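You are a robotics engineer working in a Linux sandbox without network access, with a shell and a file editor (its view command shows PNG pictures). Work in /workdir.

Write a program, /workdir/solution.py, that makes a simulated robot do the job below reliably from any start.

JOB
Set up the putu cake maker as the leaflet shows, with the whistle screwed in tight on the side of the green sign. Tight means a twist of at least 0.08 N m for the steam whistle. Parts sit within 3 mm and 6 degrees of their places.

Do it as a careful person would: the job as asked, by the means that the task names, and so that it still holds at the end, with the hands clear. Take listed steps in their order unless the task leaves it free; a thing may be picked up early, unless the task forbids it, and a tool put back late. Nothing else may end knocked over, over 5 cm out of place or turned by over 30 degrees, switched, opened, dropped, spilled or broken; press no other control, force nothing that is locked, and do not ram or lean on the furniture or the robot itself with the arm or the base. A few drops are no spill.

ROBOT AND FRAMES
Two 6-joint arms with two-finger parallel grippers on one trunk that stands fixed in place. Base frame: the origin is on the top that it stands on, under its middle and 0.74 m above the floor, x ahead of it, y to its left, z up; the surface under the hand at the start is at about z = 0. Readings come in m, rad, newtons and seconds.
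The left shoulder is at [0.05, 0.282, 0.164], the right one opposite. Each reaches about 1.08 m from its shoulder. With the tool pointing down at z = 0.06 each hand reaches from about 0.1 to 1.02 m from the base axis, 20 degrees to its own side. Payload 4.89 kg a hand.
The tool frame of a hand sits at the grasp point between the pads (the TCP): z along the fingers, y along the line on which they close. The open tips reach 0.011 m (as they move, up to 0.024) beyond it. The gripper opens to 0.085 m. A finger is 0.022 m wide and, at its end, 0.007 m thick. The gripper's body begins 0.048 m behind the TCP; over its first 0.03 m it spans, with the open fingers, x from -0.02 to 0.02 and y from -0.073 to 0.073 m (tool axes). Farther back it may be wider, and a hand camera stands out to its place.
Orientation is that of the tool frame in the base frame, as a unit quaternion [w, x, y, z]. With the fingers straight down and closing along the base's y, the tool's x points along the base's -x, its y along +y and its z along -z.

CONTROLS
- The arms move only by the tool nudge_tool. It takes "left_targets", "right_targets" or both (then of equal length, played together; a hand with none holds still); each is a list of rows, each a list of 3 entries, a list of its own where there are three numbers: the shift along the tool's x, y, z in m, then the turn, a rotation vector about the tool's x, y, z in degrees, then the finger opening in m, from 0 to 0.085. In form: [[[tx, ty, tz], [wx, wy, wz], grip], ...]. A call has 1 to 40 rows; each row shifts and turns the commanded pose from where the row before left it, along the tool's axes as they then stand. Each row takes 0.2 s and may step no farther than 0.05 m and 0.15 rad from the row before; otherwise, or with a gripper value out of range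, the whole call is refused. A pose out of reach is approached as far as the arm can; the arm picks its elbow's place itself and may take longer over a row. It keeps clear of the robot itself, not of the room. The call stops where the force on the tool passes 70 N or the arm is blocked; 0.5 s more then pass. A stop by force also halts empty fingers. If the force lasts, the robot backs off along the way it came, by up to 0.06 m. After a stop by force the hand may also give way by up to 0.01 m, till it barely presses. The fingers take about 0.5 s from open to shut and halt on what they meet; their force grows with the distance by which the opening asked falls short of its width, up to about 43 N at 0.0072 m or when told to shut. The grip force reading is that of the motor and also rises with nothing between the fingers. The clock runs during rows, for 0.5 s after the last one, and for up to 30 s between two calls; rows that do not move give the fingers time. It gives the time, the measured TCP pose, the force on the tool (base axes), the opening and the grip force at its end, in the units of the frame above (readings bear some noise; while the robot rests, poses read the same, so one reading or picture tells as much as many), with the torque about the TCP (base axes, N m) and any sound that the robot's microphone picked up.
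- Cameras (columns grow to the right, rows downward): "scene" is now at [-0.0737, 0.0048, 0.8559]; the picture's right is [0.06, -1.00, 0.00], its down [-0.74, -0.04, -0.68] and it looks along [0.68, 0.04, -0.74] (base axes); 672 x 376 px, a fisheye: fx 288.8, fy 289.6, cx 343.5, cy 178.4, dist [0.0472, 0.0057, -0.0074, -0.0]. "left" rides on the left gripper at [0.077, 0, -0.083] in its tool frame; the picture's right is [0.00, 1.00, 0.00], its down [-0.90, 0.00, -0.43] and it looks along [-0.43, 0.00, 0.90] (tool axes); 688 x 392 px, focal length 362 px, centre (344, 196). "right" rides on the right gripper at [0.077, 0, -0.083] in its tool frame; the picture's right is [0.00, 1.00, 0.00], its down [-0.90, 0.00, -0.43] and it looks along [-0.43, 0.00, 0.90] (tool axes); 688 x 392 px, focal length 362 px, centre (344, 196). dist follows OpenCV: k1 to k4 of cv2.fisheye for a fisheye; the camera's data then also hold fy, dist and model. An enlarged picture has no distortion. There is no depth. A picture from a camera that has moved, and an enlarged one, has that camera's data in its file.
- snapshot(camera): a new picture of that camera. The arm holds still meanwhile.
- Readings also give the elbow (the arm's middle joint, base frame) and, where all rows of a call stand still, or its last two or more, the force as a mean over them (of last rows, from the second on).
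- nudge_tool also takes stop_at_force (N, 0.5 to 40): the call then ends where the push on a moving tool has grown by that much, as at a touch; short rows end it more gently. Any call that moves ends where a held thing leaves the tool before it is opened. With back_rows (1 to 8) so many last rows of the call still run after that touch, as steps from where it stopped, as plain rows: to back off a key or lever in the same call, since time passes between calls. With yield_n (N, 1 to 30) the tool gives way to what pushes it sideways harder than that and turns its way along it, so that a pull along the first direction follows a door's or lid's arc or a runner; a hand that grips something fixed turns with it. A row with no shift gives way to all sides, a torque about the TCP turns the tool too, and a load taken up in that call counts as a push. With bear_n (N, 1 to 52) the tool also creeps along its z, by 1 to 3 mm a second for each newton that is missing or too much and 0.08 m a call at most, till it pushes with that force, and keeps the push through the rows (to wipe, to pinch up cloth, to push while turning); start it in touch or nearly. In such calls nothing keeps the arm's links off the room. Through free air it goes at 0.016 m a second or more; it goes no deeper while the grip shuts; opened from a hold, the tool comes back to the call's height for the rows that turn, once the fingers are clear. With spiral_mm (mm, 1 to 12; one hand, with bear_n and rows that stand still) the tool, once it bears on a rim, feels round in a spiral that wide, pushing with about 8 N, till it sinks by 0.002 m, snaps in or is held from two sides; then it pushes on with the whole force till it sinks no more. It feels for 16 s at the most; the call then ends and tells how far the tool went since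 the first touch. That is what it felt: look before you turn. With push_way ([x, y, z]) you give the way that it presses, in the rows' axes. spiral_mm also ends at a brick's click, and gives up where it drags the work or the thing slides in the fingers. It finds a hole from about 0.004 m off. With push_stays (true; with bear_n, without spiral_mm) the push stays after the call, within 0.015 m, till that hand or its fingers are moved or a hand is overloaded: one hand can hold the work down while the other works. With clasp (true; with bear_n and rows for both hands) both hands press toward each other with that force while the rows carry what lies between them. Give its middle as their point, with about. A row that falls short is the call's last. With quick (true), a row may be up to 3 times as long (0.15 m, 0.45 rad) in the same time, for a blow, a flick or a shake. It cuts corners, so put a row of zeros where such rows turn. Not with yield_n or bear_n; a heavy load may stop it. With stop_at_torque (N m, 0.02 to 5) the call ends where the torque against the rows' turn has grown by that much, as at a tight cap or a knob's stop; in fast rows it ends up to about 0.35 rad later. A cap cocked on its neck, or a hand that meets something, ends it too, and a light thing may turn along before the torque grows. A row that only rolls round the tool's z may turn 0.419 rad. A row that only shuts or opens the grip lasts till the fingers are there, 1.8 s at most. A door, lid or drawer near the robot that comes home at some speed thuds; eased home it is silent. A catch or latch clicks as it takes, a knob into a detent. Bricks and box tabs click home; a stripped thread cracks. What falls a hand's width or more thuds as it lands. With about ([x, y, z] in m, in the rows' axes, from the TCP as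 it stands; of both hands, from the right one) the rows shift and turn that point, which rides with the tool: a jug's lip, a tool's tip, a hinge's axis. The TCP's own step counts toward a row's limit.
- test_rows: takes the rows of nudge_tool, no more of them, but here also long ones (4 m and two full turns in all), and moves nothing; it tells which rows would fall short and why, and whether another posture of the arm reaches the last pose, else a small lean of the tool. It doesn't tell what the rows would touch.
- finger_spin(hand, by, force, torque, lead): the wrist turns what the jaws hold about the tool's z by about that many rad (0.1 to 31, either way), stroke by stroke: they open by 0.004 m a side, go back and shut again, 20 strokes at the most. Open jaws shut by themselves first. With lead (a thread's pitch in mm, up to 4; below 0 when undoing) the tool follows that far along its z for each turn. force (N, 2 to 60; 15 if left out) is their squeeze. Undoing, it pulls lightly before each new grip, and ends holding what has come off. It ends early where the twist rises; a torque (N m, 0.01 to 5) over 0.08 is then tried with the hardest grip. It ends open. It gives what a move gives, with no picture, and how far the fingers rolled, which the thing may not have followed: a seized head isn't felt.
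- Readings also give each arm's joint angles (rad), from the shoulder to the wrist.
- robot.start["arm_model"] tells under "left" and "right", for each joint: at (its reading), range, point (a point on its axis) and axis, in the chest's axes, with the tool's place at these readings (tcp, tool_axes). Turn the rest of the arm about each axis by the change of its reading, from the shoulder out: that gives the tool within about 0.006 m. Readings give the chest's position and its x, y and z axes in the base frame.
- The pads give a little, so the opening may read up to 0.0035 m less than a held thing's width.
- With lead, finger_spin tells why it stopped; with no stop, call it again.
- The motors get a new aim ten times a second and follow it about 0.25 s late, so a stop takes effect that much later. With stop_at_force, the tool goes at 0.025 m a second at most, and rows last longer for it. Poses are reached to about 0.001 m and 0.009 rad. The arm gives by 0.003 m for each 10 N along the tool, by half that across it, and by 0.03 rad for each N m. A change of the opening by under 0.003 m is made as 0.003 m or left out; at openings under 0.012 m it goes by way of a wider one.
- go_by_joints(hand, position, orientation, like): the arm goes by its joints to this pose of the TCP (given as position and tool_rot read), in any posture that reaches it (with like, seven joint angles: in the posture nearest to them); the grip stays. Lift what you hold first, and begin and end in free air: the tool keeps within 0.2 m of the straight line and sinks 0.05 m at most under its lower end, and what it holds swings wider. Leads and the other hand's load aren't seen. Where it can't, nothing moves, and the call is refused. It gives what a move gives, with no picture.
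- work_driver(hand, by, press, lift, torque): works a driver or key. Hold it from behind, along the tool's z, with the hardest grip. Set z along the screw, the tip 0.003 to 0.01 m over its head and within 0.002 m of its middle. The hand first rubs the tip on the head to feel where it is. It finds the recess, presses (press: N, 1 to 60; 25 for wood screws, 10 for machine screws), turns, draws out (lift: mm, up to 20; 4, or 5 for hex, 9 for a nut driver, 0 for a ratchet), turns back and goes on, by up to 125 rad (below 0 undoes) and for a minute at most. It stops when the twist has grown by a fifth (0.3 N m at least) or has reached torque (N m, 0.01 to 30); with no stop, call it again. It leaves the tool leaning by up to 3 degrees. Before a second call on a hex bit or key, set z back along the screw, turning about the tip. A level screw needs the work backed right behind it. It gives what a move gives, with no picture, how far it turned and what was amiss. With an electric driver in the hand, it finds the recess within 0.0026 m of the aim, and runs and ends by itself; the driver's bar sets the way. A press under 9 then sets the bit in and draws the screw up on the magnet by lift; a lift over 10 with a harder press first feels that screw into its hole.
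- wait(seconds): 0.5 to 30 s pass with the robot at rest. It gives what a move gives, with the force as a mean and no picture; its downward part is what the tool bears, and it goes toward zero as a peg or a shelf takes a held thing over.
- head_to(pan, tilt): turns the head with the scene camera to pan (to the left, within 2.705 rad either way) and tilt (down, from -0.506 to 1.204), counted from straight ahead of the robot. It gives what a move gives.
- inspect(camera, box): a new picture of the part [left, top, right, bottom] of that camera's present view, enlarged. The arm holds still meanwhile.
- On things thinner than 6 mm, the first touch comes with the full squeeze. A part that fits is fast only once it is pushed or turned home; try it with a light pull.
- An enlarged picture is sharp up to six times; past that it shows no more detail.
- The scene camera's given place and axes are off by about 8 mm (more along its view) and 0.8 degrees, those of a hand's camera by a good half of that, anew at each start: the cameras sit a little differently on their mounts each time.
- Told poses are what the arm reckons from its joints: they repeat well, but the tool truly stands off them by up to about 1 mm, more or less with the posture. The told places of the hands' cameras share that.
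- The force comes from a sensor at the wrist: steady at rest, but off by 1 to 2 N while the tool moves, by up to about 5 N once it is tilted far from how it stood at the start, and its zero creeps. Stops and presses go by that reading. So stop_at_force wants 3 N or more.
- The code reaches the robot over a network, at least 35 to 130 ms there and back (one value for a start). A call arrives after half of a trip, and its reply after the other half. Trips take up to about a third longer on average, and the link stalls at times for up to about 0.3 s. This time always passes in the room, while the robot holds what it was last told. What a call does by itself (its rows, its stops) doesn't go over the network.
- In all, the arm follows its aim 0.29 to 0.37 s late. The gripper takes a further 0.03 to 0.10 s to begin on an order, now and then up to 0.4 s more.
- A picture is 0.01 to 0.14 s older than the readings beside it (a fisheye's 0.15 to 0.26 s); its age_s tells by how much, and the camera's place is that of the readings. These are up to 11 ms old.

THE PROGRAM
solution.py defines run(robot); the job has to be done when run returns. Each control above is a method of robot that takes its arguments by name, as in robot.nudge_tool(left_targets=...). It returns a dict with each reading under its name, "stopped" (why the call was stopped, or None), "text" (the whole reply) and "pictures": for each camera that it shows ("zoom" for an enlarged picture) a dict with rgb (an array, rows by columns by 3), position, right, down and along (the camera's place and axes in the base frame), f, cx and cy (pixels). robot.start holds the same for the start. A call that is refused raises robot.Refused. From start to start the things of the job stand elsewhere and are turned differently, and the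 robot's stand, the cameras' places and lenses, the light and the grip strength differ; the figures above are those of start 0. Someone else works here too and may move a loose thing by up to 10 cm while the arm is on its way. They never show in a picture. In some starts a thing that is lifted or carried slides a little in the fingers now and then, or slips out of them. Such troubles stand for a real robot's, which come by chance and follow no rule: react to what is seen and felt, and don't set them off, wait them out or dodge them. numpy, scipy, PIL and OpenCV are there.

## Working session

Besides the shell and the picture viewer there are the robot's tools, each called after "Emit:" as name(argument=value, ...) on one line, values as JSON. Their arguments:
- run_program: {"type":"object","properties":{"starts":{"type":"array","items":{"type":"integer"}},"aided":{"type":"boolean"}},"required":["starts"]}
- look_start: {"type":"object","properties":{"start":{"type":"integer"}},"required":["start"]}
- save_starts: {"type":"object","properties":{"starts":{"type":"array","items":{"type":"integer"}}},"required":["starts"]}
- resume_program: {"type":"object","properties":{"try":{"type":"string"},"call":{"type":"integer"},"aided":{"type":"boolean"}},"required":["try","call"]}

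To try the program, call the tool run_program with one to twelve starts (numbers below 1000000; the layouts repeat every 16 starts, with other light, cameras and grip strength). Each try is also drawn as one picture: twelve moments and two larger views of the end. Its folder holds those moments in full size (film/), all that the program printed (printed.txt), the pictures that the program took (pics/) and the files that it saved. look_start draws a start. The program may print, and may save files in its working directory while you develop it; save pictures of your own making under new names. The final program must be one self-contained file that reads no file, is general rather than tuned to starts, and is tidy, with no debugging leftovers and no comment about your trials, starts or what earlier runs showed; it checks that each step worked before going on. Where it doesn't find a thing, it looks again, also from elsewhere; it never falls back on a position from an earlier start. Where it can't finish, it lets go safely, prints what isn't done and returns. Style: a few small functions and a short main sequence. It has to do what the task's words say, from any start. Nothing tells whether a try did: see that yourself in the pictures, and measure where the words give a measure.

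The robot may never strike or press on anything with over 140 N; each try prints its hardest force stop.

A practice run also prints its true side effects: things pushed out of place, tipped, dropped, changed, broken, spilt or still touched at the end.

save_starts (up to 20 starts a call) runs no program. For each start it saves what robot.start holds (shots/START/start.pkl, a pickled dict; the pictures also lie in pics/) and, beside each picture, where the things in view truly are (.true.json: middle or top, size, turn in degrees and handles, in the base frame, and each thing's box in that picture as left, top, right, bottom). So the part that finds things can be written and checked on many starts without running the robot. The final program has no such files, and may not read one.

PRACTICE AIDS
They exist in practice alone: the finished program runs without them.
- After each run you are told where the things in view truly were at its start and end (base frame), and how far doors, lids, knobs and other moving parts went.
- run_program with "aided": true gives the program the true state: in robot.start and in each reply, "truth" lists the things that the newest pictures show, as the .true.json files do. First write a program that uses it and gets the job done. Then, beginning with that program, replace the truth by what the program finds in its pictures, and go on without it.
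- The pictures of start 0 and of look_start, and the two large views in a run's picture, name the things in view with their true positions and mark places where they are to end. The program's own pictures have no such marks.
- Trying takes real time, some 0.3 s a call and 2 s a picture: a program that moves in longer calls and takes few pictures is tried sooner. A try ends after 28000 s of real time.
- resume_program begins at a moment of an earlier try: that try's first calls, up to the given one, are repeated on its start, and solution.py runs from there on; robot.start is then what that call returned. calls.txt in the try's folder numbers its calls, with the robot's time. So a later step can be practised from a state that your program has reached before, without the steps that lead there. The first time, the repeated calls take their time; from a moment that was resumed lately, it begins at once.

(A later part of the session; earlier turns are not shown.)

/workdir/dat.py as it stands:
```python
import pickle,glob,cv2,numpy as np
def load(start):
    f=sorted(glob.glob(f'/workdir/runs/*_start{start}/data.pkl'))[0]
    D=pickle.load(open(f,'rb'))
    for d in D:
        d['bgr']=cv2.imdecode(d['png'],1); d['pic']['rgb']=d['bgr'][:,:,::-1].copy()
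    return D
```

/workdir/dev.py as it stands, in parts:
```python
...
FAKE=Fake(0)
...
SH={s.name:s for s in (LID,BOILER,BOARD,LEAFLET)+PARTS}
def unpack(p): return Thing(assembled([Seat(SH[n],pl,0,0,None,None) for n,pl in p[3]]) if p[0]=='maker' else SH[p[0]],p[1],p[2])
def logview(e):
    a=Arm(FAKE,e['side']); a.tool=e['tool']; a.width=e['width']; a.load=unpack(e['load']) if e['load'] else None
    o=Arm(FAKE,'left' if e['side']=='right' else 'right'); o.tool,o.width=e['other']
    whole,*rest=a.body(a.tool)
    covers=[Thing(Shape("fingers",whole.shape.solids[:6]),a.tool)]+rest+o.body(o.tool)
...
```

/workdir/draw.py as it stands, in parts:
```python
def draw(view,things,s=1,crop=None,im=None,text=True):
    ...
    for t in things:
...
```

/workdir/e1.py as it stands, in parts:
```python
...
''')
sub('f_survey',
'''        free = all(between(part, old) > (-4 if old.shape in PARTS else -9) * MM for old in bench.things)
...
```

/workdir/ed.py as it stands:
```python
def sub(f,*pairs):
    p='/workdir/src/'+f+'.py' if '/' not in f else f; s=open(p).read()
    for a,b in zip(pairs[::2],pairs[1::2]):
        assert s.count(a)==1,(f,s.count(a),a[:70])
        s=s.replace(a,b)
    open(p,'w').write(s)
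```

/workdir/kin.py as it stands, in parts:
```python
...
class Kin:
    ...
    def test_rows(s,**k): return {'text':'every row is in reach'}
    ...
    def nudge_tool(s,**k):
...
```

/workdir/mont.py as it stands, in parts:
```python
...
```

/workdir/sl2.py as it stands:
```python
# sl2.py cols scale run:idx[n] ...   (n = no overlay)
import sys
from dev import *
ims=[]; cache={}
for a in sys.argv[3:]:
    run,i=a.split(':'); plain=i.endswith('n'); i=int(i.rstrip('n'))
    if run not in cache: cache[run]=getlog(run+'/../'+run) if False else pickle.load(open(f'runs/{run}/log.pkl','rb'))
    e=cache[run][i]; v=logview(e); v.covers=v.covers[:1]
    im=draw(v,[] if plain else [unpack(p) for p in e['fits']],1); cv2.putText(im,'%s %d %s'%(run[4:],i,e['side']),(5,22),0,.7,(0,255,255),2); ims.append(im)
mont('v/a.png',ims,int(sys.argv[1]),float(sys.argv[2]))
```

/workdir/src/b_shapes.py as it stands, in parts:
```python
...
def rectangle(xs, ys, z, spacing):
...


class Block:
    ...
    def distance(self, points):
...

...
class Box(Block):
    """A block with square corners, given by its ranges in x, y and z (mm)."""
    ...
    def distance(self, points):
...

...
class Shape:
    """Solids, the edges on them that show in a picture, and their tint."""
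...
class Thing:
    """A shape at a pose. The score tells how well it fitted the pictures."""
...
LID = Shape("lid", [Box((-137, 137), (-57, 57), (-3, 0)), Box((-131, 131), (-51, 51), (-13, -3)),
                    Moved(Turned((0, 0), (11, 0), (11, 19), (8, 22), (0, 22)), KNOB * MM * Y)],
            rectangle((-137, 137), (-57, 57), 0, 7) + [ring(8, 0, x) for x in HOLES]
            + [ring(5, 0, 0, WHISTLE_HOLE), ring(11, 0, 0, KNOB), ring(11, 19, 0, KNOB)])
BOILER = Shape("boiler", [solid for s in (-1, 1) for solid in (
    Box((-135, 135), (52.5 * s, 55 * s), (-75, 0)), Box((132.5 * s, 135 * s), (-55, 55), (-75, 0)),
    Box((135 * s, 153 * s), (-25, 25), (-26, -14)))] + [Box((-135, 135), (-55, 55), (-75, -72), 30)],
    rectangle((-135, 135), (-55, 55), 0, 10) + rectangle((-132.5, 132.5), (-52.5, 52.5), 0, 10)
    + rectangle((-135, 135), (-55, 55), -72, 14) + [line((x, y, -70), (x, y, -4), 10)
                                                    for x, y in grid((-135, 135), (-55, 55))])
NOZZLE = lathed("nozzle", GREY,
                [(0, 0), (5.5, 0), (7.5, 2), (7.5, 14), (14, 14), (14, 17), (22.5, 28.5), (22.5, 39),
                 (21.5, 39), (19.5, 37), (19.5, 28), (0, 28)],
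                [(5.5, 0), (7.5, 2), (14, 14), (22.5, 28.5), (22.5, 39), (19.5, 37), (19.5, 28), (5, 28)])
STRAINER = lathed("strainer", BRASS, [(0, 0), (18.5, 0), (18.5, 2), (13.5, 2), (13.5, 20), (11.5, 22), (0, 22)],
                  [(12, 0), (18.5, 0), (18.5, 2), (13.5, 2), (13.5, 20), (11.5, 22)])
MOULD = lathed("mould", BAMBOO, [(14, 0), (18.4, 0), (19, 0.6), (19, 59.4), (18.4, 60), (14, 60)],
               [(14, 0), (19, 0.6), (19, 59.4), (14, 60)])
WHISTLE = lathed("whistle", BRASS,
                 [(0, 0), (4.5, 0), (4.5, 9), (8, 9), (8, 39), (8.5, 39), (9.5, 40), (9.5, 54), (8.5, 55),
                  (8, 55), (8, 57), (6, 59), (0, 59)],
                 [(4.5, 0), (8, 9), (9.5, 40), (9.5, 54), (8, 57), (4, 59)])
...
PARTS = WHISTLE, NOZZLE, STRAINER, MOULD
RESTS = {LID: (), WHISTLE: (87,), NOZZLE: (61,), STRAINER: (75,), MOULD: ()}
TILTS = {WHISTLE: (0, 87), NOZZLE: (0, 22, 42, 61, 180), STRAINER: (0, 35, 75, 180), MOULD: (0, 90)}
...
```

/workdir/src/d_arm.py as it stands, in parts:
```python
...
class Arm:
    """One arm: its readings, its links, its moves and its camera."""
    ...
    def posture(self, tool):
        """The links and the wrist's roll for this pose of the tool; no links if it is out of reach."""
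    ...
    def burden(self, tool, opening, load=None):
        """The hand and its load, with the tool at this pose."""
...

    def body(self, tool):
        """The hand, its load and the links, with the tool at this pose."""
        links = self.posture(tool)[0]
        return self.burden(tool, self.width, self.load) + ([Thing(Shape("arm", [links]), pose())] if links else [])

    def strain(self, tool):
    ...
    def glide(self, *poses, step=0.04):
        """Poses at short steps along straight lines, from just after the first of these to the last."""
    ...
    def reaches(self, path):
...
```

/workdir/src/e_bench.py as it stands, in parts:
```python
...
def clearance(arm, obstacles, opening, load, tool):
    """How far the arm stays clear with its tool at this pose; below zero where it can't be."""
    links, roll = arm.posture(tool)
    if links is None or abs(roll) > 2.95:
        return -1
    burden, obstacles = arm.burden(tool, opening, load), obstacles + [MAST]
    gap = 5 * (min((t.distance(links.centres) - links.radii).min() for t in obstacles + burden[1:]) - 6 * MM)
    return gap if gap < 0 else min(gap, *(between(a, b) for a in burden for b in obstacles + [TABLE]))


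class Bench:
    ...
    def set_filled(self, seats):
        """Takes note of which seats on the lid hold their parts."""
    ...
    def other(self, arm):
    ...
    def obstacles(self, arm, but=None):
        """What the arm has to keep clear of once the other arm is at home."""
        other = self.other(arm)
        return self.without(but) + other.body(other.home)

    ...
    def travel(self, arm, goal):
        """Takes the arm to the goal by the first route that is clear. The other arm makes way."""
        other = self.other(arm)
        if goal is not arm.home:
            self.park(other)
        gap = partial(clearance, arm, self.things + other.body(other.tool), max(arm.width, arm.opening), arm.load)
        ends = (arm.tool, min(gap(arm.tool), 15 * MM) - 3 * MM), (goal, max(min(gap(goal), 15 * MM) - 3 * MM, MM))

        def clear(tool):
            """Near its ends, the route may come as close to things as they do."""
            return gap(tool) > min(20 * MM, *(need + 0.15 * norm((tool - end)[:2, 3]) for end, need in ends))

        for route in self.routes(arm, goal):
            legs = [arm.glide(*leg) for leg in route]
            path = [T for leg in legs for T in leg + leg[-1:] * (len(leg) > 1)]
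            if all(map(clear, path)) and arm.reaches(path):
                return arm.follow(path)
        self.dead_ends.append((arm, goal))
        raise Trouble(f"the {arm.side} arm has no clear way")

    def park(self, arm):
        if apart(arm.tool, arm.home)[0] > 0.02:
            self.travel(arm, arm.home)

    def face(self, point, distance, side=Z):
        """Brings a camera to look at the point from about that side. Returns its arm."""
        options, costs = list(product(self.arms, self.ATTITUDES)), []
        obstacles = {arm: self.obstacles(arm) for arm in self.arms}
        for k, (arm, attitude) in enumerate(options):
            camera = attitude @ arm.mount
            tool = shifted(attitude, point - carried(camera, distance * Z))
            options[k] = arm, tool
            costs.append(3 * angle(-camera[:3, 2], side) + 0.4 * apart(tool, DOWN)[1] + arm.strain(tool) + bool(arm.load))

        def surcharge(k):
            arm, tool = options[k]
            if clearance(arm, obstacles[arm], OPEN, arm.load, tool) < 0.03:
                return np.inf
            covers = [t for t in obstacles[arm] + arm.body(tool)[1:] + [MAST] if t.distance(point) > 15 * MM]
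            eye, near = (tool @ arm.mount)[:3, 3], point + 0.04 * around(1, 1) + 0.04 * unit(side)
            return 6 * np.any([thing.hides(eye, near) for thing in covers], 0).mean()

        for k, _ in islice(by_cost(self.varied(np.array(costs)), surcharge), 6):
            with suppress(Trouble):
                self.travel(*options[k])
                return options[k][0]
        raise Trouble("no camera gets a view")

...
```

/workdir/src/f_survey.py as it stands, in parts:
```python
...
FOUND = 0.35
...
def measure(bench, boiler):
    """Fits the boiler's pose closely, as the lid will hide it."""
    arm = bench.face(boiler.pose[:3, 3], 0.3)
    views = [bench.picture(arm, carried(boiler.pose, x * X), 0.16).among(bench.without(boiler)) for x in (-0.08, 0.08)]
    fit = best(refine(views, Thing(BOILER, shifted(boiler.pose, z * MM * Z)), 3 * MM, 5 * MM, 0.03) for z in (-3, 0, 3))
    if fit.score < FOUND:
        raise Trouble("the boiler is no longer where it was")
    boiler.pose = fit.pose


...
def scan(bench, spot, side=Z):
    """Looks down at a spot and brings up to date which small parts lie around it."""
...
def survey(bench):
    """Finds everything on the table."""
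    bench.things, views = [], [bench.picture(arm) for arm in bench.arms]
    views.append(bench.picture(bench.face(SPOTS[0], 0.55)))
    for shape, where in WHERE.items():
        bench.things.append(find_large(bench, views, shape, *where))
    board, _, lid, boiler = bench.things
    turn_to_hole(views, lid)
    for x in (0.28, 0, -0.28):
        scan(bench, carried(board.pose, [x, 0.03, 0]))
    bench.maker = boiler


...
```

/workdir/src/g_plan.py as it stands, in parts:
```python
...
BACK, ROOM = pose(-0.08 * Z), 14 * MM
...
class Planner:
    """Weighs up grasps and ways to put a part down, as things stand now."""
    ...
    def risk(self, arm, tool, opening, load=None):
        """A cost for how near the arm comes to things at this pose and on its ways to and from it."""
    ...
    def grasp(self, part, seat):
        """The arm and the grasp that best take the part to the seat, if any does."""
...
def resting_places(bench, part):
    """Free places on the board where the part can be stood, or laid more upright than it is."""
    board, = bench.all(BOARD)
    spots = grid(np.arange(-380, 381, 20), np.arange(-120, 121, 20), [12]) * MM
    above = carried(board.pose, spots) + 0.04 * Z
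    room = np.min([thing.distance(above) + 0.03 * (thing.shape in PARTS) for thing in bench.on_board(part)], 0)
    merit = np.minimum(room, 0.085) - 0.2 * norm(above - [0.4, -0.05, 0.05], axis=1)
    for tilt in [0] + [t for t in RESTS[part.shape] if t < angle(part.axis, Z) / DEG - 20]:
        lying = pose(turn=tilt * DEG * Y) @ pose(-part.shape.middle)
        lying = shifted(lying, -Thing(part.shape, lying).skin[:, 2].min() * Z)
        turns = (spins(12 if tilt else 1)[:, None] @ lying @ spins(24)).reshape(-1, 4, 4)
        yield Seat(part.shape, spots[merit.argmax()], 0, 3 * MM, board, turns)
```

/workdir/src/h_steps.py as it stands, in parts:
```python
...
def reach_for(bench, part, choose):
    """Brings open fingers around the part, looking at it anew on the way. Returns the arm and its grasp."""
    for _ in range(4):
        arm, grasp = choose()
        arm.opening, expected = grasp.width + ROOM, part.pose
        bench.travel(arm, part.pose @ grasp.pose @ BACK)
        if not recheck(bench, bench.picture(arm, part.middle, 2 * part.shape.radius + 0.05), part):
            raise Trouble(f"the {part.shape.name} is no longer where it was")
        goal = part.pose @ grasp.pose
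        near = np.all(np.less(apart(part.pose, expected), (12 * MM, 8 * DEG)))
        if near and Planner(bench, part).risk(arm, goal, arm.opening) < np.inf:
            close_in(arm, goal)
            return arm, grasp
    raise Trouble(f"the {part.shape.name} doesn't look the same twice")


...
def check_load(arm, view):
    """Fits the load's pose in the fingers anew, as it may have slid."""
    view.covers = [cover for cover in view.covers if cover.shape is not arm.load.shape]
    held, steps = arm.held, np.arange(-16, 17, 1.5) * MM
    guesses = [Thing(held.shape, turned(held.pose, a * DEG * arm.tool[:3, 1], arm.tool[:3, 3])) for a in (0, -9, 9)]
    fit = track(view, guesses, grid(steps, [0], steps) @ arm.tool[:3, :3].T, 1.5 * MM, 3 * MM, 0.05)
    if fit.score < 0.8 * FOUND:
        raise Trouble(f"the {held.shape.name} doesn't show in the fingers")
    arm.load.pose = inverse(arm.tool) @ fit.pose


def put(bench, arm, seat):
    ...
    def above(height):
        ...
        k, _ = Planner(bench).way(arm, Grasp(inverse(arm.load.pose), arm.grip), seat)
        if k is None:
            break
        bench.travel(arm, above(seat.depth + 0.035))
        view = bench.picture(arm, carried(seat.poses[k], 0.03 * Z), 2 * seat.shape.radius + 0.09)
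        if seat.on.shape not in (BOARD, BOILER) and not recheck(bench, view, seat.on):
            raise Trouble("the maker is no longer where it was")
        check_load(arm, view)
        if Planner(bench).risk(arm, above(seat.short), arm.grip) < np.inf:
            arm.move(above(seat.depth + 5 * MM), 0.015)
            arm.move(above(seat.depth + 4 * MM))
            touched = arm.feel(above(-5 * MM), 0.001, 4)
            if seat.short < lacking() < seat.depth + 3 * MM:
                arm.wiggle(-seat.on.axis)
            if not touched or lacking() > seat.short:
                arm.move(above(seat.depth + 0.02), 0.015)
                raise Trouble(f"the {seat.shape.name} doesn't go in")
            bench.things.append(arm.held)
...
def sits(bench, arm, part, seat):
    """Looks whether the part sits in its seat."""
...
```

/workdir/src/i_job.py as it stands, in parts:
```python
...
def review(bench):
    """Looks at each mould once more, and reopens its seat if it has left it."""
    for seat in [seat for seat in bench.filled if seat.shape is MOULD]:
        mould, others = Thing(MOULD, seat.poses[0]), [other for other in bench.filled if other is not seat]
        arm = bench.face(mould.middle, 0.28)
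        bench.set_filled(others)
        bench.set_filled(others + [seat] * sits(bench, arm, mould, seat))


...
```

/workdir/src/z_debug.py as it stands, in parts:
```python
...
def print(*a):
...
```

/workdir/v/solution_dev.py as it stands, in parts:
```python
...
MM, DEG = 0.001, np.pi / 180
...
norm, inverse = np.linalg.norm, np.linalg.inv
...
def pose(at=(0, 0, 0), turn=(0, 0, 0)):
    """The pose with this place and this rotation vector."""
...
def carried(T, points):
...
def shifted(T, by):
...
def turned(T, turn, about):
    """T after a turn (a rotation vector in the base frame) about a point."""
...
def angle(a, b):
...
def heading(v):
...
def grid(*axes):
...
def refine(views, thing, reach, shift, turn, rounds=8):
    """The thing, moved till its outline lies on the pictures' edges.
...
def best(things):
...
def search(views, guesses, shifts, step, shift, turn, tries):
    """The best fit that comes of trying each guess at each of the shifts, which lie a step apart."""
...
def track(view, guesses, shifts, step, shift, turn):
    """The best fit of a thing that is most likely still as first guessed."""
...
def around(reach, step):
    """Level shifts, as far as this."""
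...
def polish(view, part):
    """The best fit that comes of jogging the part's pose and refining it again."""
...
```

View /workdir/v/a.png

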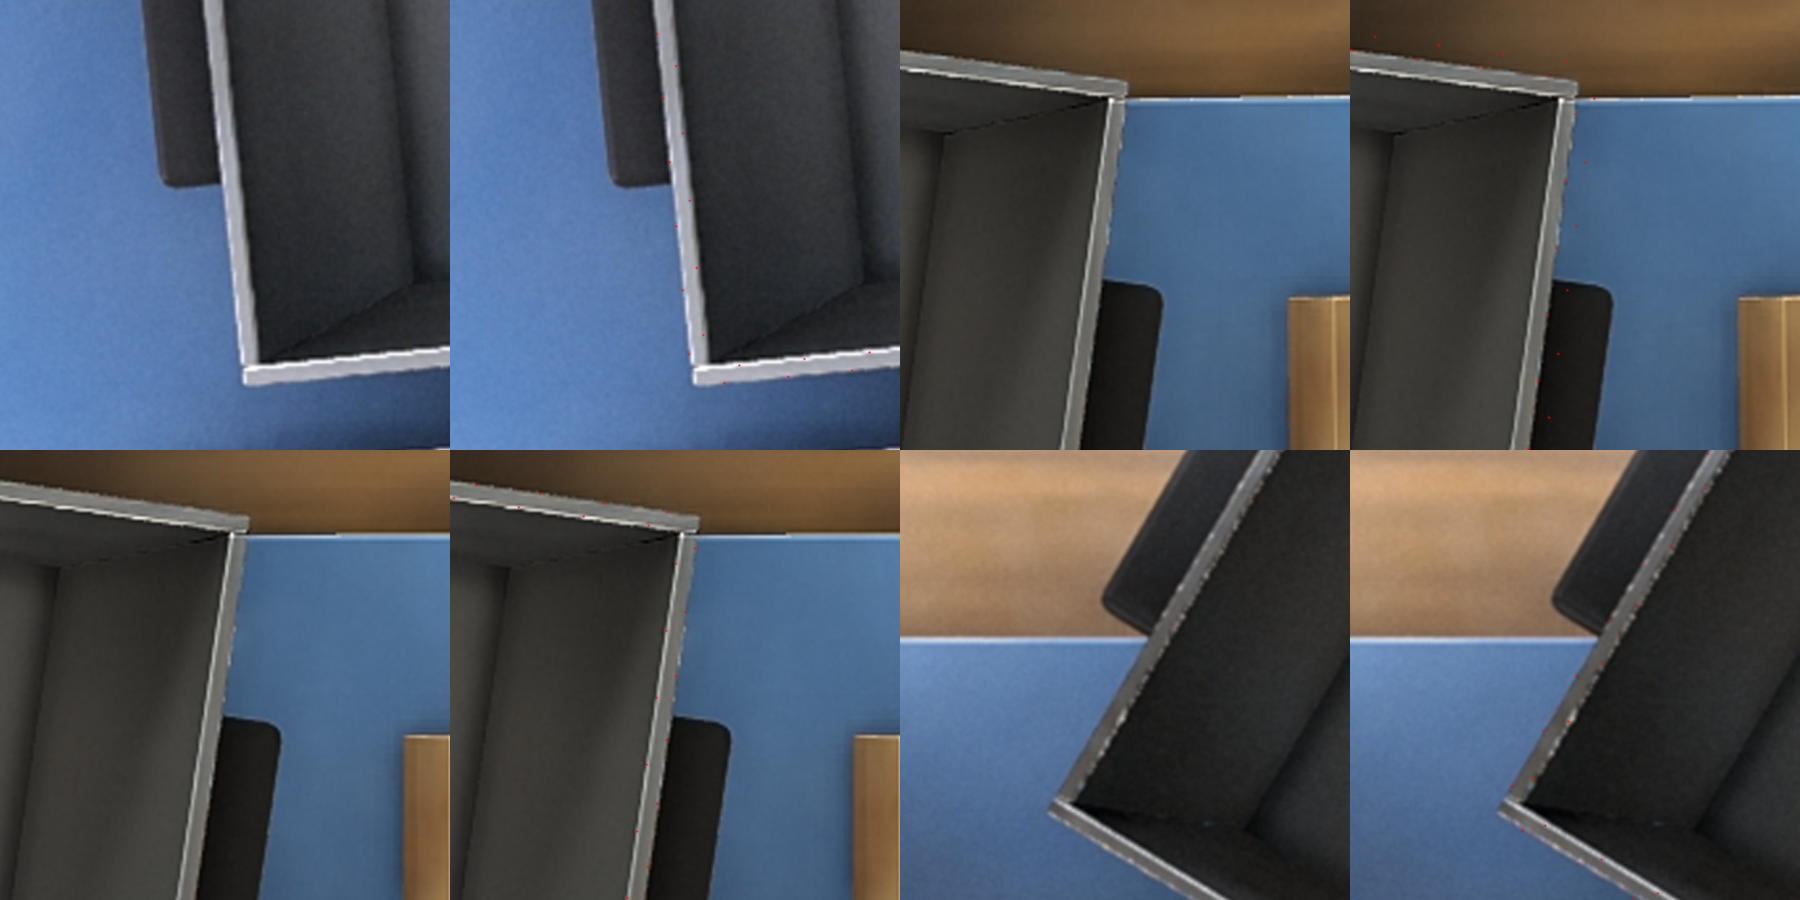

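```bash
cd /workdir && export OMP_NUM_THREADS=1 && cat > e4.py <<'E'
from ed import sub
sub('b_shapes',
'''    Box((-135, 135), (52.5 * s, 55 * s), (-75, 0)), Box((132.5 * s, 135 * s), (-55, 55), (-75, 0)),
''','''    Box((-135, 135), (52 * s, 55 * s), (-75, 0)), Box((132 * s, 135 * s), (-55, 55), (-75, 0)),
''',
'rectangle((-135, 135), (-55, 55), 0, 10) + rectangle((-132.5, 132.5), (-52.5, 52.5), 0, 10)','rectangle((-135, 135), (-55, 55), 0, 10) + rectangle((-132, 132), (-52, 52), 0, 10)',
'[(4.5, 0), (8, 9), (9.5, 40), (9.5, 54), (8, 57), (4, 59)])','[(4.5, 0), (8, 9), (9.5, 40), (9.5, 54), (8, 57), (6, 59), (4, 59)])')
sub('g_plan','BOILER: [(-12, 2.5, 10, 0)]','BOILER: [(-12, 3, 10, 0)]','53.75','53.5')
E
python3 e4.py; cat > t26.py <<'E'
from dev import *
M=pickle.load(open('meas.pkl','rb')); rng=np.random.default_rng(1)
res={k:[] for k in 'ABC'}
for run,es,p,u in M:
    views=[logview(e) for e in es]
    true=refine(views,unpack(p),1.5*MM,3*MM,0.02)
    for _ in range(3):
        T=shifted(true.pose@pose(turn=rng.normal(0,[.5,.7,1.2])*DEG),rng.normal(0,[3,3,1.5])*MM); b=Thing(BOILER,T)
        t0=time.time()
        A=best(refine(views, Thing(BOILER, shifted(T, z * MM * Z)), 3 * MM, 5 * MM, 0.03) for z in (-3, 0, 3))
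        B=search(views,[Thing(BOILER,T@pose(turn=a*DEG*Z)) for a in (0,-1.5,1.5,-3,3)],around(15*MM,1.5*MM),1.5*MM,5*MM,0.03,5)
        C=search(views,[Thing(BOILER,T@pose(turn=a*DEG*Z)) for a in (0,-2,2)],around(15*MM,2.5*MM),2.5*MM,5*MM,0.03,5)
        for k,f in zip('ABC',(A,B,C)): res[k].append((f.score,*((f.middle-u['centre'])*1e3),(heading(f.pose[:3,0])/DEG-u['yaw']+90)%180-90,angle(f.axis,Z)/DEG-u['tilt']))
for k,r in res.items():
    r=np.array(r); e=norm(r[:,1:3]-r[:,1:3].mean(0),axis=1); print(k,'score min %.2f med %.2f'%(r[:,0].min(),np.median(r[:,0])),'mean',r[:,1:].mean(0).round(2),'std',r[:,1:].std(0).round(2),'bad',(e>2).sum(),'of',len(r),[(M[i//3][0],r[i].round(1).tolist()) for i in np.argsort(-e)[:2]])
E
cat > t27.py <<'E'
from dev import *
H=pickle.load(open('held.pkl','rb')); res={}
for run,i,e,u in H:
    v=logview(e); n=e['load'][0]; v.covers=[c for c in v.covers if c.shape.name!=n]; tool=e['tool']
    held=Thing(SH[n],tool@e['load'][1]); steps=np.arange(-16,17,1.5)*MM
    guesses=[Thing(held.shape,turned(held.pose,a*DEG*tool[:3,1],tool[:3,3])) for a in (0,-9,9)]
    free=track(v,guesses,grid(steps,[0],steps)@tool[:3,:3].T,1.5*MM,3*MM,0.05)
    stay=refine([v],held,1.5*MM,0.25*MM,0.01)
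    stay2=refine([v],held,1.5*MM,0.5*MM,0.03)
    res.setdefault(n,[]).append((run,i,u,held,free,stay,stay2))
pickle.dump({n:[(r[0],r[1],r[2],*[(t.pose,t.score) for t in r[3:]]) for r in R] for n,R in res.items()},open('t27.pkl','wb'))
for n,R in res.items():
    err=lambda k:np.array([(r[k].middle-r[2]['centre'])*1e3 for r in R]); still=norm(err(3),axis=1)<3.5
    print(n,len(R))
    for k,name in ((3,'prior'),(4,'free'),(5,'stay'),(6,'stay2')):
        E=err(k)[still]; T=np.array([angle(r[k].axis,Z)/DEG-r[2]['tilt'] for r in R])[still]
        print('   ',name,'mean',E.mean(0).round(2),'std',E.std(0).round(2),'max',abs(E-E.mean(0)).max(0).round(1),'tilt rms %.1f'%np.sqrt((T**2).mean()),'score min %.2f med %.2f'%(min(r[k].score for r,s in zip(R,still) if s),np.median([r[k].score for r in R])))
    d=np.array([r[4].score-r[5].score for r in R]); print('    gain still max',np.sort(d[still])[-3:].round(2),'slid',[(r[0][4:],round(r[4].score,2),round(r[5].score,2),((r[4].middle-r[2]['centre'])*1e3).round(1).tolist()) for r,s in zip(R,still) if not s])
E
(python3 t26.py > k0.txt 2>&1 &); python3 t27.py; sleep 5; cat k0.txt
```

```text
lid 23
    prior mean [0.41 0.05 0.24] std [0.53 0.71 0.77] max [1.  1.5 3. ] tilt rms 0.3 score min 0.00 med 0.00
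    free mean [ 0.26  0.02 -0.01] std [0.46 0.43 0.47] max [0.8 1.  1.3] tilt rms 0.3 score min 0.52 med 0.58
    stay mean [0.26 0.03 0.16] std [0.46 0.54 0.74] max [0.9 1.  3. ] tilt rms 0.4 score min 0.18 med 0.56
    stay2 mean [0.22 0.05 0.12] std [0.44 0.47 0.68] max [0.9 1.  2.6] tilt rms 0.5 score min 0.31 med 0.57
    gain still max [0.18 0.32 0.37] slid []
whistle 22
    prior mean [ 0.78 -0.    0.25] std [0.8  0.68 1.09] max [2.  1.4 2.9] tilt rms 1.8 score min 0.00 med 0.00
    free mean [0.32 0.   0.32] std [0.44 0.47 0.48] max [0.9 1.2 1.2] tilt rms 0.4 score min 0.35 med 0.52
    stay mean [0.75 0.01 0.23] std [0.82 0.66 1.04] max [2.1 1.4 2.9] tilt rms 1.7 score min 0.20 med 0.39
    stay2 mean [0.67 0.01 0.22] std [0.71 0.54 1.02] max [2.1 1.1 2.9] tilt rms 1.3 score min 0.21 med 0.47
    gain still max [0.3  0.34 0.38] slid [('start2', np.float64(0.56), np.float64(0.08), [0.1, 0.9, 0.0]), ('start4', np.float64(0.55), np.float64(0.12), [0.7, 0.4, 0.5])]
nozzle 80
    prior mean [ 0.53 -0.09 -0.42] std [0.77 0.61 0.65] max [2.2 1.8 2.2] tilt rms 0.8 score min 0.00 med 0.00
    free mean [ 0.51 -0.18 -0.34] std [0.54 0.51 0.52] max [1.5 1.3 1.1] tilt rms 0.6 score min 0.41 med 0.55
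    stay mean [ 0.54 -0.12 -0.39] std [0.66 0.53 0.59] max [2.1 1.3 1.9] tilt rms 0.8 score min 0.10 med 0.51
    stay2 mean [ 0.52 -0.15 -0.36] std [0.59 0.51 0.53] max [1.7 1.3 1.3] tilt rms 0.6 score min 0.19 med 0.53
    gain still max [0.35 0.35 0.38] slid [('start11', np.float64(0.51), np.float64(0.12), [1.1, 0.0, -0.3]), ('start6', np.float64(0.58), np.float64(0.13), [0.6, -0.6, -0.8]), ('start14', np.float64(0.46), np.float64(0.08), [0.1, 0.5, -1.4])]
strainer 77
    prior mean [ 0.47 -0.09 -0.5 ] std [0.68 0.55 0.97] max [2.1 1.5 3.8] tilt rms 1.9 score min 0.00 med 0.00
    free mean [ 0.77 -0.13 -0.87] std [0.75 0.54 0.74] max [2.5 1.7 2.3] tilt rms 0.6 score min 0.43 med 0.55
    stay mean [ 0.56 -0.13 -0.46] std [0.7  0.46 0.93] max [2.3 1.4 3.7] tilt rms 1.9 score min 0.10 med 0.52
    stay2 mean [ 0.62 -0.12 -0.5 ] std [0.71 0.46 0.9 ] max [2.3 1.4 3.7] tilt rms 1.9 score min 0.13 med 0.52
    gain still max [0.3  0.34 0.36] slid []
mould 62
    prior mean [ 0.73 -0.17 -0.98] std [0.72 0.67 0.85] max [1.7 2.6 4.3] tilt rms 23.3 score min 0.00 med 0.00
    free mean [ 0.9  -0.15 -0.81] std [0.78 0.52 0.85] max [2.1 1.6 2.2] tilt rms 23.2 score min 0.38 med 0.48
    stay mean [ 0.77 -0.19 -0.96] std [0.7  0.63 0.81] max [1.7 2.3 4.1] tilt rms 23.2 score min 0.12 med 0.40
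    stay2 mean [ 0.8  -0.19 -0.94] std [0.71 0.56 0.71] max [1.6 2.2 3.4] tilt rms 23.2 score min 0.21 med 0.43
    gain still max [0.21 0.22 0.37] slid [('start11', np.float64(0.43), np.float64(0.05), [-0.6, -0.0, 0.2]), ('start14', np.float64(0.33), np.float64(0.11), [-0.3, -1.1, -9.0]), ('start14', np.float64(0.49), np.float64(0.15), [0.7, -0.3, 0.0])]
A score min 0.07 med 0.44 mean [ 0.45  0.4  -1.51 -0.41  0.8 ] std [2.37 1.98 2.02 0.68 0.78] bad 48 of 78 [('028_start12', [0.1, -7.8, 6.1, 1.8, -0.3, 0.7]), ('023_start4', [0.1, 8.8, -1.1, -5.7, -2.6, -1.0])]
B score min 0.67 med 0.78 mean [ 0.46  0.04 -0.81 -0.17  0.16] std [0.76 0.41 0.27 0.24 0.12] bad 0 of 78 [('023_start10', [0.8, 1.9, -1.0, -0.8, -0.3, 0.3]), ('023_start10', [0.8, 1.9, -0.9, -0.8, -0.3, 0.4])]
C score min 0.41 med 0.77 mean [ 0.46  0.   -0.8  -0.17  0.17] std [0.76 0.55 0.26 0.24 0.13] bad 1 of 78 [('021_start11', [0.4, 0.3, -3.2, -1.2, -0.1, 0.6]), ('023_start10', [0.8, 1.9, -1.0, -0.8, -0.3, 0.3])]
```

```bash
cd /workdir && awk '/^c22[0-9] .*== fill strainer/,/^c33[0-9] /' runs/028_start14/log.txt | grep -v identify | cut -c1-330 | sed 's/short of goal [a-z]* joints allow.*the .* tool went since/ since/; s/stopped in row 1 (.* hand)://' | head -64
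```

```text
c228 t569 p56 ======== fill strainer
c233 t582 p57 recheck True strainer [376.9 309.9  22. ] tilt 0 yaw -0.0 score 0.65 moved [ 0.9 -0.1 -0. ] 0.4 deg err [ 0.9 -0.1 -1. ] (true tilt 0)
c235 t586 p57 reached left lean 0 grasp [-0.   0.  29.4] slant 0 w 0.027
c237 t589 p57 took strainer grip 26.9 -> 26.9
c240 t594 p58 recheck True maker [ 180.7 -179.4   74.8] tilt 0 yaw -5.4 score 0.46 moved [-0.5 -0.3 -0.4] 0.5 deg err [-0.3 -0.4 -1.7] (true tilt 0)
c240 t594 p58 load strainer [ 136.3 -174.8  158.7] tilt 1 yaw -110.4 score 0.53 slid [-0.5  0.3  0.5] 0.6 deg err [-0.7 -0.8 -2.3] (true tilt 0)
c243 t605 p58    feel went [0.1 0.  0. ] short of goal [-0.7 -0.3 31.9] [-0.2  0.6  1.3]
c244 t606 p58 put raised the strainer doesn't go in
c244 t606 p58 fill raised the strainer doesn't go in
c244 t606 p58 ## Mishap: the strainer doesn't go in.
c254 t620 p60 scanned [ 137. -174.    0.] mmmmss
c254 t620 p60 ======== fill strainer
c259 t630 p61 recheck True maker [ 180.5 -179.6   74.8] tilt 0 yaw -5.5 score 0.51 moved [-0.2 -0.2  0.1] 0.3 deg err [-0.5 -0.7 -1.7] (true tilt 0)
c259 t630 p61 load strainer [ 137.3 -175.3  155.6] tilt 0 yaw -125.6 score 0.50 slid [-0.8 -0.1  3.7] 0.4 deg err [-1.7 -1.3 -1.4] (true tilt 1)
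c262 t639 p61    feel went [ 0.  -0.3 -1. ] short of goal [ 0.5  0.1 19. ] [-0.5 -0.1  1.2]
c263 t640 p61 put raised the strainer doesn't go in
c263 t640 p61 fill raised the strainer doesn't go in
c263 t640 p61 ## Mishap: the strainer doesn't go in.
c273 t654 p63 scanned [ 138. -173.    0.] mmmmss
c273 t654 p63 ======== fill strainer
c278 t663 p64 recheck True maker [ 180.6 -179.4   74.8] tilt 0 yaw -5.5 score 0.48 moved [ 0.1  0.2 -0. ] 0.2 deg err [-0.3 -0.5 -1.7] (true tilt 0)
c278 t663 p64 load strainer [ 138.7 -175.4  159.5] tilt 0 yaw -110.5 score 0.50 slid [ 0.   0.1 -0.1] 0.4 deg err [-0.3 -1.4 -1.5] (true tilt 1)
c281 t673 p64    feel went [0. 0. 0.] short of goal [ 0.4 -0.2 27.1] [-0.1  0.4  2. ]
c282 t674 p64 put raised the strainer doesn't go in
c282 t674 p64 fill raised the strainer doesn't go in
c282 t674 p64 ## Mishap: the strainer doesn't go in.
c292 t690 p66 scanned [ 138. -173.    0.] mmmmss
c292 t690 p66 ======== fill strainer
c297 t700 p67 recheck True maker [ 180.4 -179.4   74.9] tilt 0 yaw -5.6 score 0.48 moved [-0.2  0.   0.1] 0.1 deg err [-0.5 -0.5 -1.6] (true tilt 0)
c297 t700 p67 load strainer [ 136.7 -178.1  157. ] tilt 1 yaw -110.6 score 0.46 slid [-1.  -0.   5.3] 1.2 deg err [-1.3 -1.1 -2. ] (true tilt 1)
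c300 t704 p68 recheck True maker [ 180.5 -179.6   74.9] tilt 0 yaw -5.4 score 0.49 moved [ 0.1 -0.1  0. ] 0.3 deg err [-0.5 -0.6 -1.6] (true tilt 0)
c300 t704 p68 load strainer [ 137.2 -175.5  159.7] tilt 1 yaw -95.5 score 0.50 slid [ 0.1 -0.  -0.1] 0.5 deg err [-0.8 -1.5 -2.3] (true tilt 1)
c303 t713 p68    feel went [ -0.3   0.4 -15.5] short of goal [-0.6  0.6  4.2] [-0.1  0.5  4.6]
c304 t714 p68 put raised the strainer doesn't go in
c304 t714 p68 fill raised the strainer doesn't go in
c304 t714 p68 ## Mishap: the strainer doesn't go in.
c315 t733 p71 scanned [ 136. -172.    0.] mmmmss
c315 t733 p71 ======== fill strainer
c320 t748 p72 recheck True maker [ 180.4 -179.4   74.8] tilt 0 yaw -5.3 score 0.50 moved [-0.1  0.1 -0.1] 0.2 deg err [-0.6 -0.4 -1.7] (true tilt 0)
c320 t748 p72 load strainer [ 138.9 -176.4  158.8] tilt 1 yaw -95.3 score 0.52 slid [-0.5  0.1  0.8] 0.4 deg err [-1.1 -1.4 -3.2] (true tilt 1)
c323 t756 p72    feel went [ -0.5  -0.4 -16.6] short of goal [-0.8  0.1  3.6] [-0.9 -0.3  2.1]
c325 t760 p72 put strainer  [-44.   0.  14.] [-0.7  0.2 -1.4]
c326 t760 p73 recheck True maker [ 180.5 -179.2   75. ] tilt 0 yaw -5.3 score 0.48 moved [0.1 0.2 0.2] 0.2 deg err [-0.5 -0.2 -1.5] (true tilt 0)
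c326 t760 p73 recheck True strainer [ 136.2 -173.9  113.7] tilt 1 yaw -95.3 score 0.50 moved [0.3 1.2 1.3] 0.9 deg err [-0.8  0.1 -1.3] (true tilt 0)
c326 t760 p73 sits True [-0.4  1.3 -0.3] 0.8 deg
c326 t760 p73 ======== fill strainer
c329 t767 p74 recheck True strainer [481.8 255.9  21.9] tilt 0 yaw 0.0 score 0.65 moved [ 0.7  0.  -0.6] 0.4 deg err [-0.2 -0.1 -1.1] (true tilt 0)
c331 t771 p74 reached left lean 0 grasp [-0.   0.  29.4] slant 0 w 0.027
```

```bash
cd /workdir && grep -B6 -A3 "## Mishap" runs/028_start4/log.txt | cut -c1-200; grep -c wiggle runs/028_*/log.txt
```

```text
c19 t20 p2 large board [ 344.1 -152.    14. ] tilt 0 yaw -89.1 score 0.56 err [ 2.1  0.  -0. ] (true tilt 0)
c19 t20 p2 large leaflet [636.6 111.5 133. ] tilt 0 yaw -89.8 score 0.55 
c19 t20 p2 large lid [ 439.9 -150.5   28.5] tilt 0 yaw 90.6 score 0.53 err [ 2.9  0.5 -1.5] (true tilt 0)
c19 t20 p2 large boiler [ 166.3 -197.5   47. ] tilt 4 yaw 4.6 score 0.50 err [ 1.3  1.5 -2. ] (true tilt 5)
c19 t20 p2 scan raised no camera gets a view
c19 t20 p2 survey raised no camera gets a view
c19 t20 p2 ## Mishap: no camera gets a view.
c26 t38 p5 large board [ 343.  -151.7   14. ] tilt 0 yaw -89.1 score 0.59 err [ 1.   0.3 -0. ] (true tilt 0)
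c26 t38 p5 large leaflet [636.5 111.7 133. ] tilt 0 yaw -89.9 score 0.63 
c26 t38 p5 large lid [ 439.  -150.3   29.4] tilt 1 yaw 90.7 score 0.57 err [ 2.   0.7 -0.6] (true tilt 0)
--
c260 t574 p63 recheck True mould [ 230.7 -411.2   40. ] tilt 0 yaw 0.0 score 0.59 moved [0.7 0.3 2.2] 1.4 deg err [ 0.7 -0.2 -2. ] (true tilt 0)
c262 t578 p63 reached right lean 30 grasp [ 2.4  0.  49.2] slant 30 w 0.038
c264 t581 p63 took mould grip 37.2 -> 37.2
c267 t584 p64 recheck False maker [ 207.9 -162.3   74.8] tilt 1 yaw 4.5 score 0.28 moved [0. 0. 0.] 0.0 deg err [-0.2 -0.4 -1.7] (true tilt 0)
c267 t584 p64 put raised the maker is no longer where it was
c267 t584 p64 fill raised the maker is no longer where it was
c267 t584 p64 ## Mishap: the maker is no longer where it was.
c272 t591 p65 find again maker
c277 t599 p66 large maker [ 207.5 -161.8   77.2] tilt 1 yaw 4.6 score 0.42 err [-0.3  0.2  0.7] (true tilt 0)
c283 t615 p68 identify [-80.  63.  13.] -> nozzle [-106.6   35.3   42.3] tilt 5 yaw -0.1 score 0.23 err [-208.6  205.3  -53.7] (true tilt 0)
runs/028_start1/log.txt:1
runs/028_start10/log.txt:0
runs/028_start12/log.txt:1
runs/028_start13/log.txt:0
runs/028_start14/log.txt:1
runs/028_start2/log.txt:0
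runs/028_start4/log.txt:1
runs/028_start7/log.txt:1
```

```bash
cd /workdir && ls runs/028_start14 | head; sed -n '237,246p;258,264p' runs/028_start14/calls.txt | cut -c1-420; grep -n "test_rows:" runs/028_*/log.txt | cut -c1-330 | head -20
```

```text
calls.txt
film
film.png
log.pkl
log.txt
pics
printed.txt
solution.py
237 589.0 s nudge_tool
238 589.5 s test_rows
239 594.5 s nudge_tool
240 594.6 s inspect
241 597.0 s nudge_tool
242 598.0 s nudge_tool
243 605.1 s nudge_tool
244 606.2 s nudge_tool
245 607.8 s nudge_tool
246 608.9 s nudge_tool
258 629.9 s nudge_tool
259 630.0 s inspect
260 632.6 s nudge_tool
261 633.8 s nudge_tool
262 638.7 s nudge_tool
263 640.0 s nudge_tool
264 641.6 s nudge_tool
```

```bash
cd /workdir && cat > solution.py <<'E'
def run(robot):
    print(robot.start.get('text','')[:100])
    for d in (0.005,0.008):
        r=robot.test_rows(left_targets=[[[0,0,d],[0,0,0],0]]*6); print(r['text'][:500])
    r=robot.nudge_tool(left_targets=[[[0,0,0.008],[0,0,0],0]]*4); print(r['text'][:1200])
    for k in ('left_position','left_elbow','left_joint angles','right_position','right_elbow','head pan, tilt'): print(k,r.get(k))
E
```

```text
(no output)
```

Emit:
resume_program(try="028_start14", call=240, aided=true)

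```text
start 14: the program ran to its end; ended at 596 s after 3 calls; force stops 0; side effects: putu strainer1 is still touched; picture: runs/029_start14/film.png
truly, at the start (base frame, m): putu boiler middle [0.129, -0.192, 0.047], turned -5.0 degrees; boiler lid middle [0.428, -0.037, 0.03], turned -91.0 degrees; steam nozzle middle [0.26, 0.327, 0.032], turned 89.0 degrees; putu bamboo mould middle [0.205, -0.308, 0.042], turned -136.0 degrees; steam nozzle middle [0.296, 0.169, 0.034], turned -91.0 degrees; brass strainer middle [0.377, 0.31, 0.023], turned -31.0 degrees; putu bamboo mould middle [0.305, -0.444, 0.042], turned -138.0 degrees; steam nozzle middle [0.385, 0.129, 0.029], turned -167.0 degrees; brass strainer middle [0.303, 0.242, 0.023], turned -23.0 degrees; putu bamboo mould middle [0.341, -0.321, 0.042], turned -127.0 degrees; steam nozzle middle [0.492, 0.179, 0.027], turned 50.0 degrees; brass strainer middle [0.482, 0.256, 0.023], turned 97.0 degrees; putu bamboo mould middle [0.428, -0.29, 0.042], turned -163.0 degrees; steam whistle middle [0.29, -0.346, 0.049], turned -91.0 degrees; blue work board middle [0.333, -0.036, 0.014], turned -91.0 degrees; putu cake maker leaflet middle [0.625, 0.215, 0.133], turned -90.0 degrees
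truly, at the end (base frame, m): putu boiler middle [0.182, -0.18, 0.05], turned -5.0 degrees; boiler lid middle [0.181, -0.179, 0.095], turned -5.0 degrees; steam nozzle middle [0.137, -0.175, 0.096], turned -39.0 degrees; brass strainer middle [0.159, 0.288, 0.02], turned -15.0 degrees; putu bamboo mould middle [0.205, -0.308, 0.042], turned -136.0 degrees; steam nozzle middle [0.075, -0.169, 0.096], turned -95.0 degrees; brass strainer middle [0.137, -0.174, 0.141], turned -141.0 degrees; putu bamboo mould middle [0.305, -0.444, 0.042], turned -138.0 degrees; steam nozzle middle [0.225, -0.184, 0.096], turned -6.0 degrees; brass strainer middle [0.075, -0.169, 0.115], turned -40.0 degrees; putu bamboo mould middle [0.341, -0.321, 0.042], turned -127.0 degrees; steam nozzle middle [0.287, -0.189, 0.096], turned -18.0 degrees; brass strainer middle [0.482, 0.256, 0.023], turned 97.0 degrees; putu bamboo mould middle [0.428, -0.29, 0.042], turned -163.0 degrees; steam whistle middle [0.178, -0.219, 0.111], turned -64.0 degrees; blue work board middle [0.333, -0.036, 0.014], turned -91.0 degrees
1.19 times; it has an f, cx and cy of its own
left hand would fall short: row 5, 6 (row 5: the arm would meet the other arm; short by 0.004 m and 0.0 rad; no clear posture reaches the last pose from here; it does with the tool turned by [0.087, 0.244, 0.0] rad about the base axes)
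left hand would fall short: row 3, 4, 5, 6 (row 3: the arm would meet the other arm; short by 0.004 m and 0.0 rad; no clear posture reaches the last pose from here; it does with the tool turned by [0.087, 0.244, 0.0] rad about the base axes)
t: 596.1
left_position: [0.1366, -0.174, 0.1581]
left_tool_rot: [-0.003, 0.821, 0.571, 0.0]
left_ft_force: [-0.2, 0.5, 1.6]
left_ft_torque: [-0.07, -0.05, 0.02]
left_grip_width: 0.0269
left_grip_force: 24.9
left_joint angles: [1.216, 0.312, 0.0, 1.702, 2.009, 1.569, -0.71]
left_elbow: [0.0991, 0.295, 0.568]
left hand out of reach, approached as far as the arm can: row 3 (row 3: the arm would meet the other arm; short by 0.004 m and 0.0 rad)
right_position: [0.3592, -0.2861, 0.5797]
right_tool_rot: [-0.129, 0.002, 0.992, 0.0]
right_ft_force: [0.4, -0.6, 0.6]
right_ft_torque: [0.08, 0.1, -0.01]
right_grip_width: 0.0355
right_grip_force: 0.0
right_joint angles: [0.0, -0.084, 0.0, 0.956, 0.614, 1.571, 0.002]
right_elbow: [0.024, -0.413, 0.588]
left joints allow a turn about the tool's z of: [1.222, -0.524]
chest position: [-0.0001, -0.0001, 0.1639]
chest axes: [[1.0, 0.0, 0.0], [0.0, 1.0, 0.0], [0.0, 0.0, 1.0]]
head pan, tilt: [-0.548, 1.201]
left_position [0.1366, -0.174, 0.1581]
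left_elbow [0.0991, 0.295, 0.568]
left_joint angles [1.216, 0.312, 0.0, 1.702, 2.009, 1.569, -0.71]
right_position [0.3592, -0.2861, 0.5797]
right_elbow [0.024, -0.413, 0.588]
head pan, tilt [-0.548, 1.201]
```

```bash
cd /workdir && export OMP_NUM_THREADS=1 && cat > t28.py <<'E'
from dev import *
L,R=Arm(FAKE,'left'),Arm(FAKE,'right')
L.tool=pose([0.1366,-0.174,0.1581],Rotation.from_quat([0.821,0.571,0,-0.003]).as_rotvec()); L.width=0.027; R.width=0.035
h=L.body(L.tool)[0]; links=R.posture(R.home)[0]
for k,s in enumerate(h.shape.solids): print(k,type(s).__name__,'%.0f'%(1e3*links.distance(carried(h.pose,s.skin)).min()),end='; ')
l=L.posture(L.tool)[0]; print('links',(links.distance(l.centres)-l.radii).min())
print(L.tool.round(2))
E
python3 t28.py; grep -h "test_rows:" runs/02*/log.txt | sed 's/.*(row [0-9]*: \([^;)]*\).*/\1/' | sort | uniq -c
```

```text
0 Block 38; 1 Block 46; 2 Block 40; 3 Block 51; 4 Block 28; 5 Block 39; 6 Box 29; 7 Box 13; 8 Box 88; links 0.009831914071015802
[[ 0.35  0.94 -0.    0.14]
 [ 0.94 -0.35  0.   -0.17]
 [ 0.   -0.   -1.    0.16]
 [ 0.    0.    0.    1.  ]]
    127 the arm would meet the robot's body
```

```bash
cd /workdir && export OMP_NUM_THREADS=1 && cat > e5.py <<'E'
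from ed import sub
sub('d_arm',
'''    def body(self, tool):
        """The hand, its load and the links, with the tool at this pose."""
        links = self.posture(tool)[0]
        return self.burden(tool, self.width, self.load) + ([Thing(Shape("arm", [links]), pose())] if links else [])
''','''    def body(self, tool, margin=0):
        """The hand, its load and the links, with the tool at this pose."""
        things, links = self.burden(tool, self.width, self.load), self.posture(tool)[0]
        if links:
            links.radii += margin
            things.append(Thing(Shape("arm", [links]), pose()))
        return things
''')
sub('e_bench',
'gap = 5 * (min(','gap = 20 * (min(',
'other.body(other.home)','other.body(other.home, 0.02)',
'''        ends = (arm.tool, min(gap(arm.tool), 15 * MM) - 3 * MM), (goal, max(min(gap(goal), 15 * MM) - 3 * MM, MM))
''','''        ends = [(end, max(min(gap(end), 15 * MM) - 3 * MM, least))
                for end, least in ((arm.tool, -2), (goal, -2 if goal is arm.home else MM))]
''',
'''    def park(self, arm):
''','''    def reaches(self, arm, goal):
        """Whether the robot lets the arm go straight on to the goal."""
        reached = arm.reaches(arm.glide(arm.tool, goal))
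        self.dead_ends += [] if reached else [(arm, goal)]
        return reached

    def park(self, arm):
''')
sub('f_survey',
'''    fit = best(refine(views, Thing(BOILER, shifted(boiler.pose, z * MM * Z)), 3 * MM, 5 * MM, 0.03) for z in (-3, 0, 3))
    if fit.score < FOUND:
''','''    guesses = [Thing(BOILER, boiler.pose @ pose(turn=yaw * DEG * Z)) for yaw in (0, -1.5, 1.5, -3, 3)]
    fit = search(views, guesses, around(15 * MM, 1.5 * MM), 1.5 * MM, 5 * MM, 0.03, 5)
    if fit.score < 0.5:
''',
'''        scan(bench, carried(board.pose, [x, 0.03, 0]))
''','''        with suppress(Trouble):
            scan(bench, carried(board.pose, [x, 0.03, 0]))
''')
sub('h_steps',
'''        bench.travel(arm, part.pose @ grasp.pose @ BACK)
        if not recheck''','''        bench.travel(arm, part.pose @ grasp.pose @ (BACK @ BACK if part.shape is BOILER else BACK))
        if not recheck''',
'''        if near and Planner(bench, part).risk(arm, goal, arm.opening) < np.inf:
''','''        if near and Planner(bench, part).risk(arm, goal, arm.opening) < np.inf and bench.reaches(arm, goal):
''',
'''        if Planner(bench).risk(arm, above(seat.short), arm.grip) < np.inf:
''','''        if Planner(bench).risk(arm, above(seat.short), arm.grip) < np.inf and bench.reaches(arm, above(0)):
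''',
'''    if fit.score < 0.8 * FOUND:
''','''    fit = polish(view, fit) if fit.score < 0.42 else fit
    if fit.score < 0.8 * FOUND:
''')
sub('i_job','''        bench.set_filled(others + [seat] * sits(bench, arm, mould, seat))
''','''        if sits(bench, arm, mould, seat):
            bench.set_filled(others + [seat])
''')
sub('b_shapes','RESTS = {LID: (), WHISTLE: (87,), NOZZLE: (61,), STRAINER: (75,), MOULD: ()}','RESTS = {LID: (0,), WHISTLE: (0, 87), NOZZLE: (0, 61), STRAINER: (0, 75), MOULD: (0, 90)}')
sub('g_plan','''    for tilt in [0] + [t for t in RESTS[part.shape] if t < angle(part.axis, Z) / DEG - 20]:
''','''    for tilt in [tilt for tilt in RESTS[part.shape] if tilt < angle(part.axis, Z) / DEG + 10]:
''','or laid more upright than it is','or else laid')
E
python3 e5.py; cat > t29.py <<'E'
from dev import *
rows=[]
for f in sorted(glob.glob('runs/028_*/log.pkl')):
    for i,e in enumerate(pickle.load(open(f,'rb'))):
        for p in e['fits'][:1]:
            if p[0]=='maker': rows.append((p[2],f[5:-8],i,len(p[3]),bool(e['load']),angle(e['tool'][:3,2],-Z)/DEG))
rows.sort(); print([(round(r[0],2),)+r[1:4] for r in rows[:12]])
for n in (0,1,3,5,7,9,11): print(n,np.percentile([r[0] for r in rows if r[3] in (n,n+1)],[0,10,50]).round(2),end='; ')
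E
python3 t29.py; python3 sl2.py 2 1 028_start4:64n 028_start4:64
```

```text
[(np.float64(0.15), '028_start7', 31, 0), (np.float64(0.28), '028_start4', 64, 9), (np.float64(0.37), '028_start14', 81, 9), (np.float64(0.38), '028_start2', 67, 12), (np.float64(0.39), '028_start7', 86, 12), (np.float64(0.4), '028_start14', 82, 9), (np.float64(0.41), '028_start4', 69, 9), (np.float64(0.42), '028_start4', 66, 9), (np.float64(0.42), '028_start7', 81, 11), (np.float64(0.43), '028_start7', 82, 11), (np.float64(0.43), '028_start14', 92, 12), (np.float64(0.44), '028_start1', 81, 11)]
0 [0.15 0.58 0.67]; 1 [0.51 0.54 0.62]; 3 [0.54 0.57 0.63]; 5 [0.46 0.49 0.55]; 7 [0.46 0.47 0.52]; 9 [0.28 0.41 0.47]; 11 [0.38 0.43 0.48]; 
```

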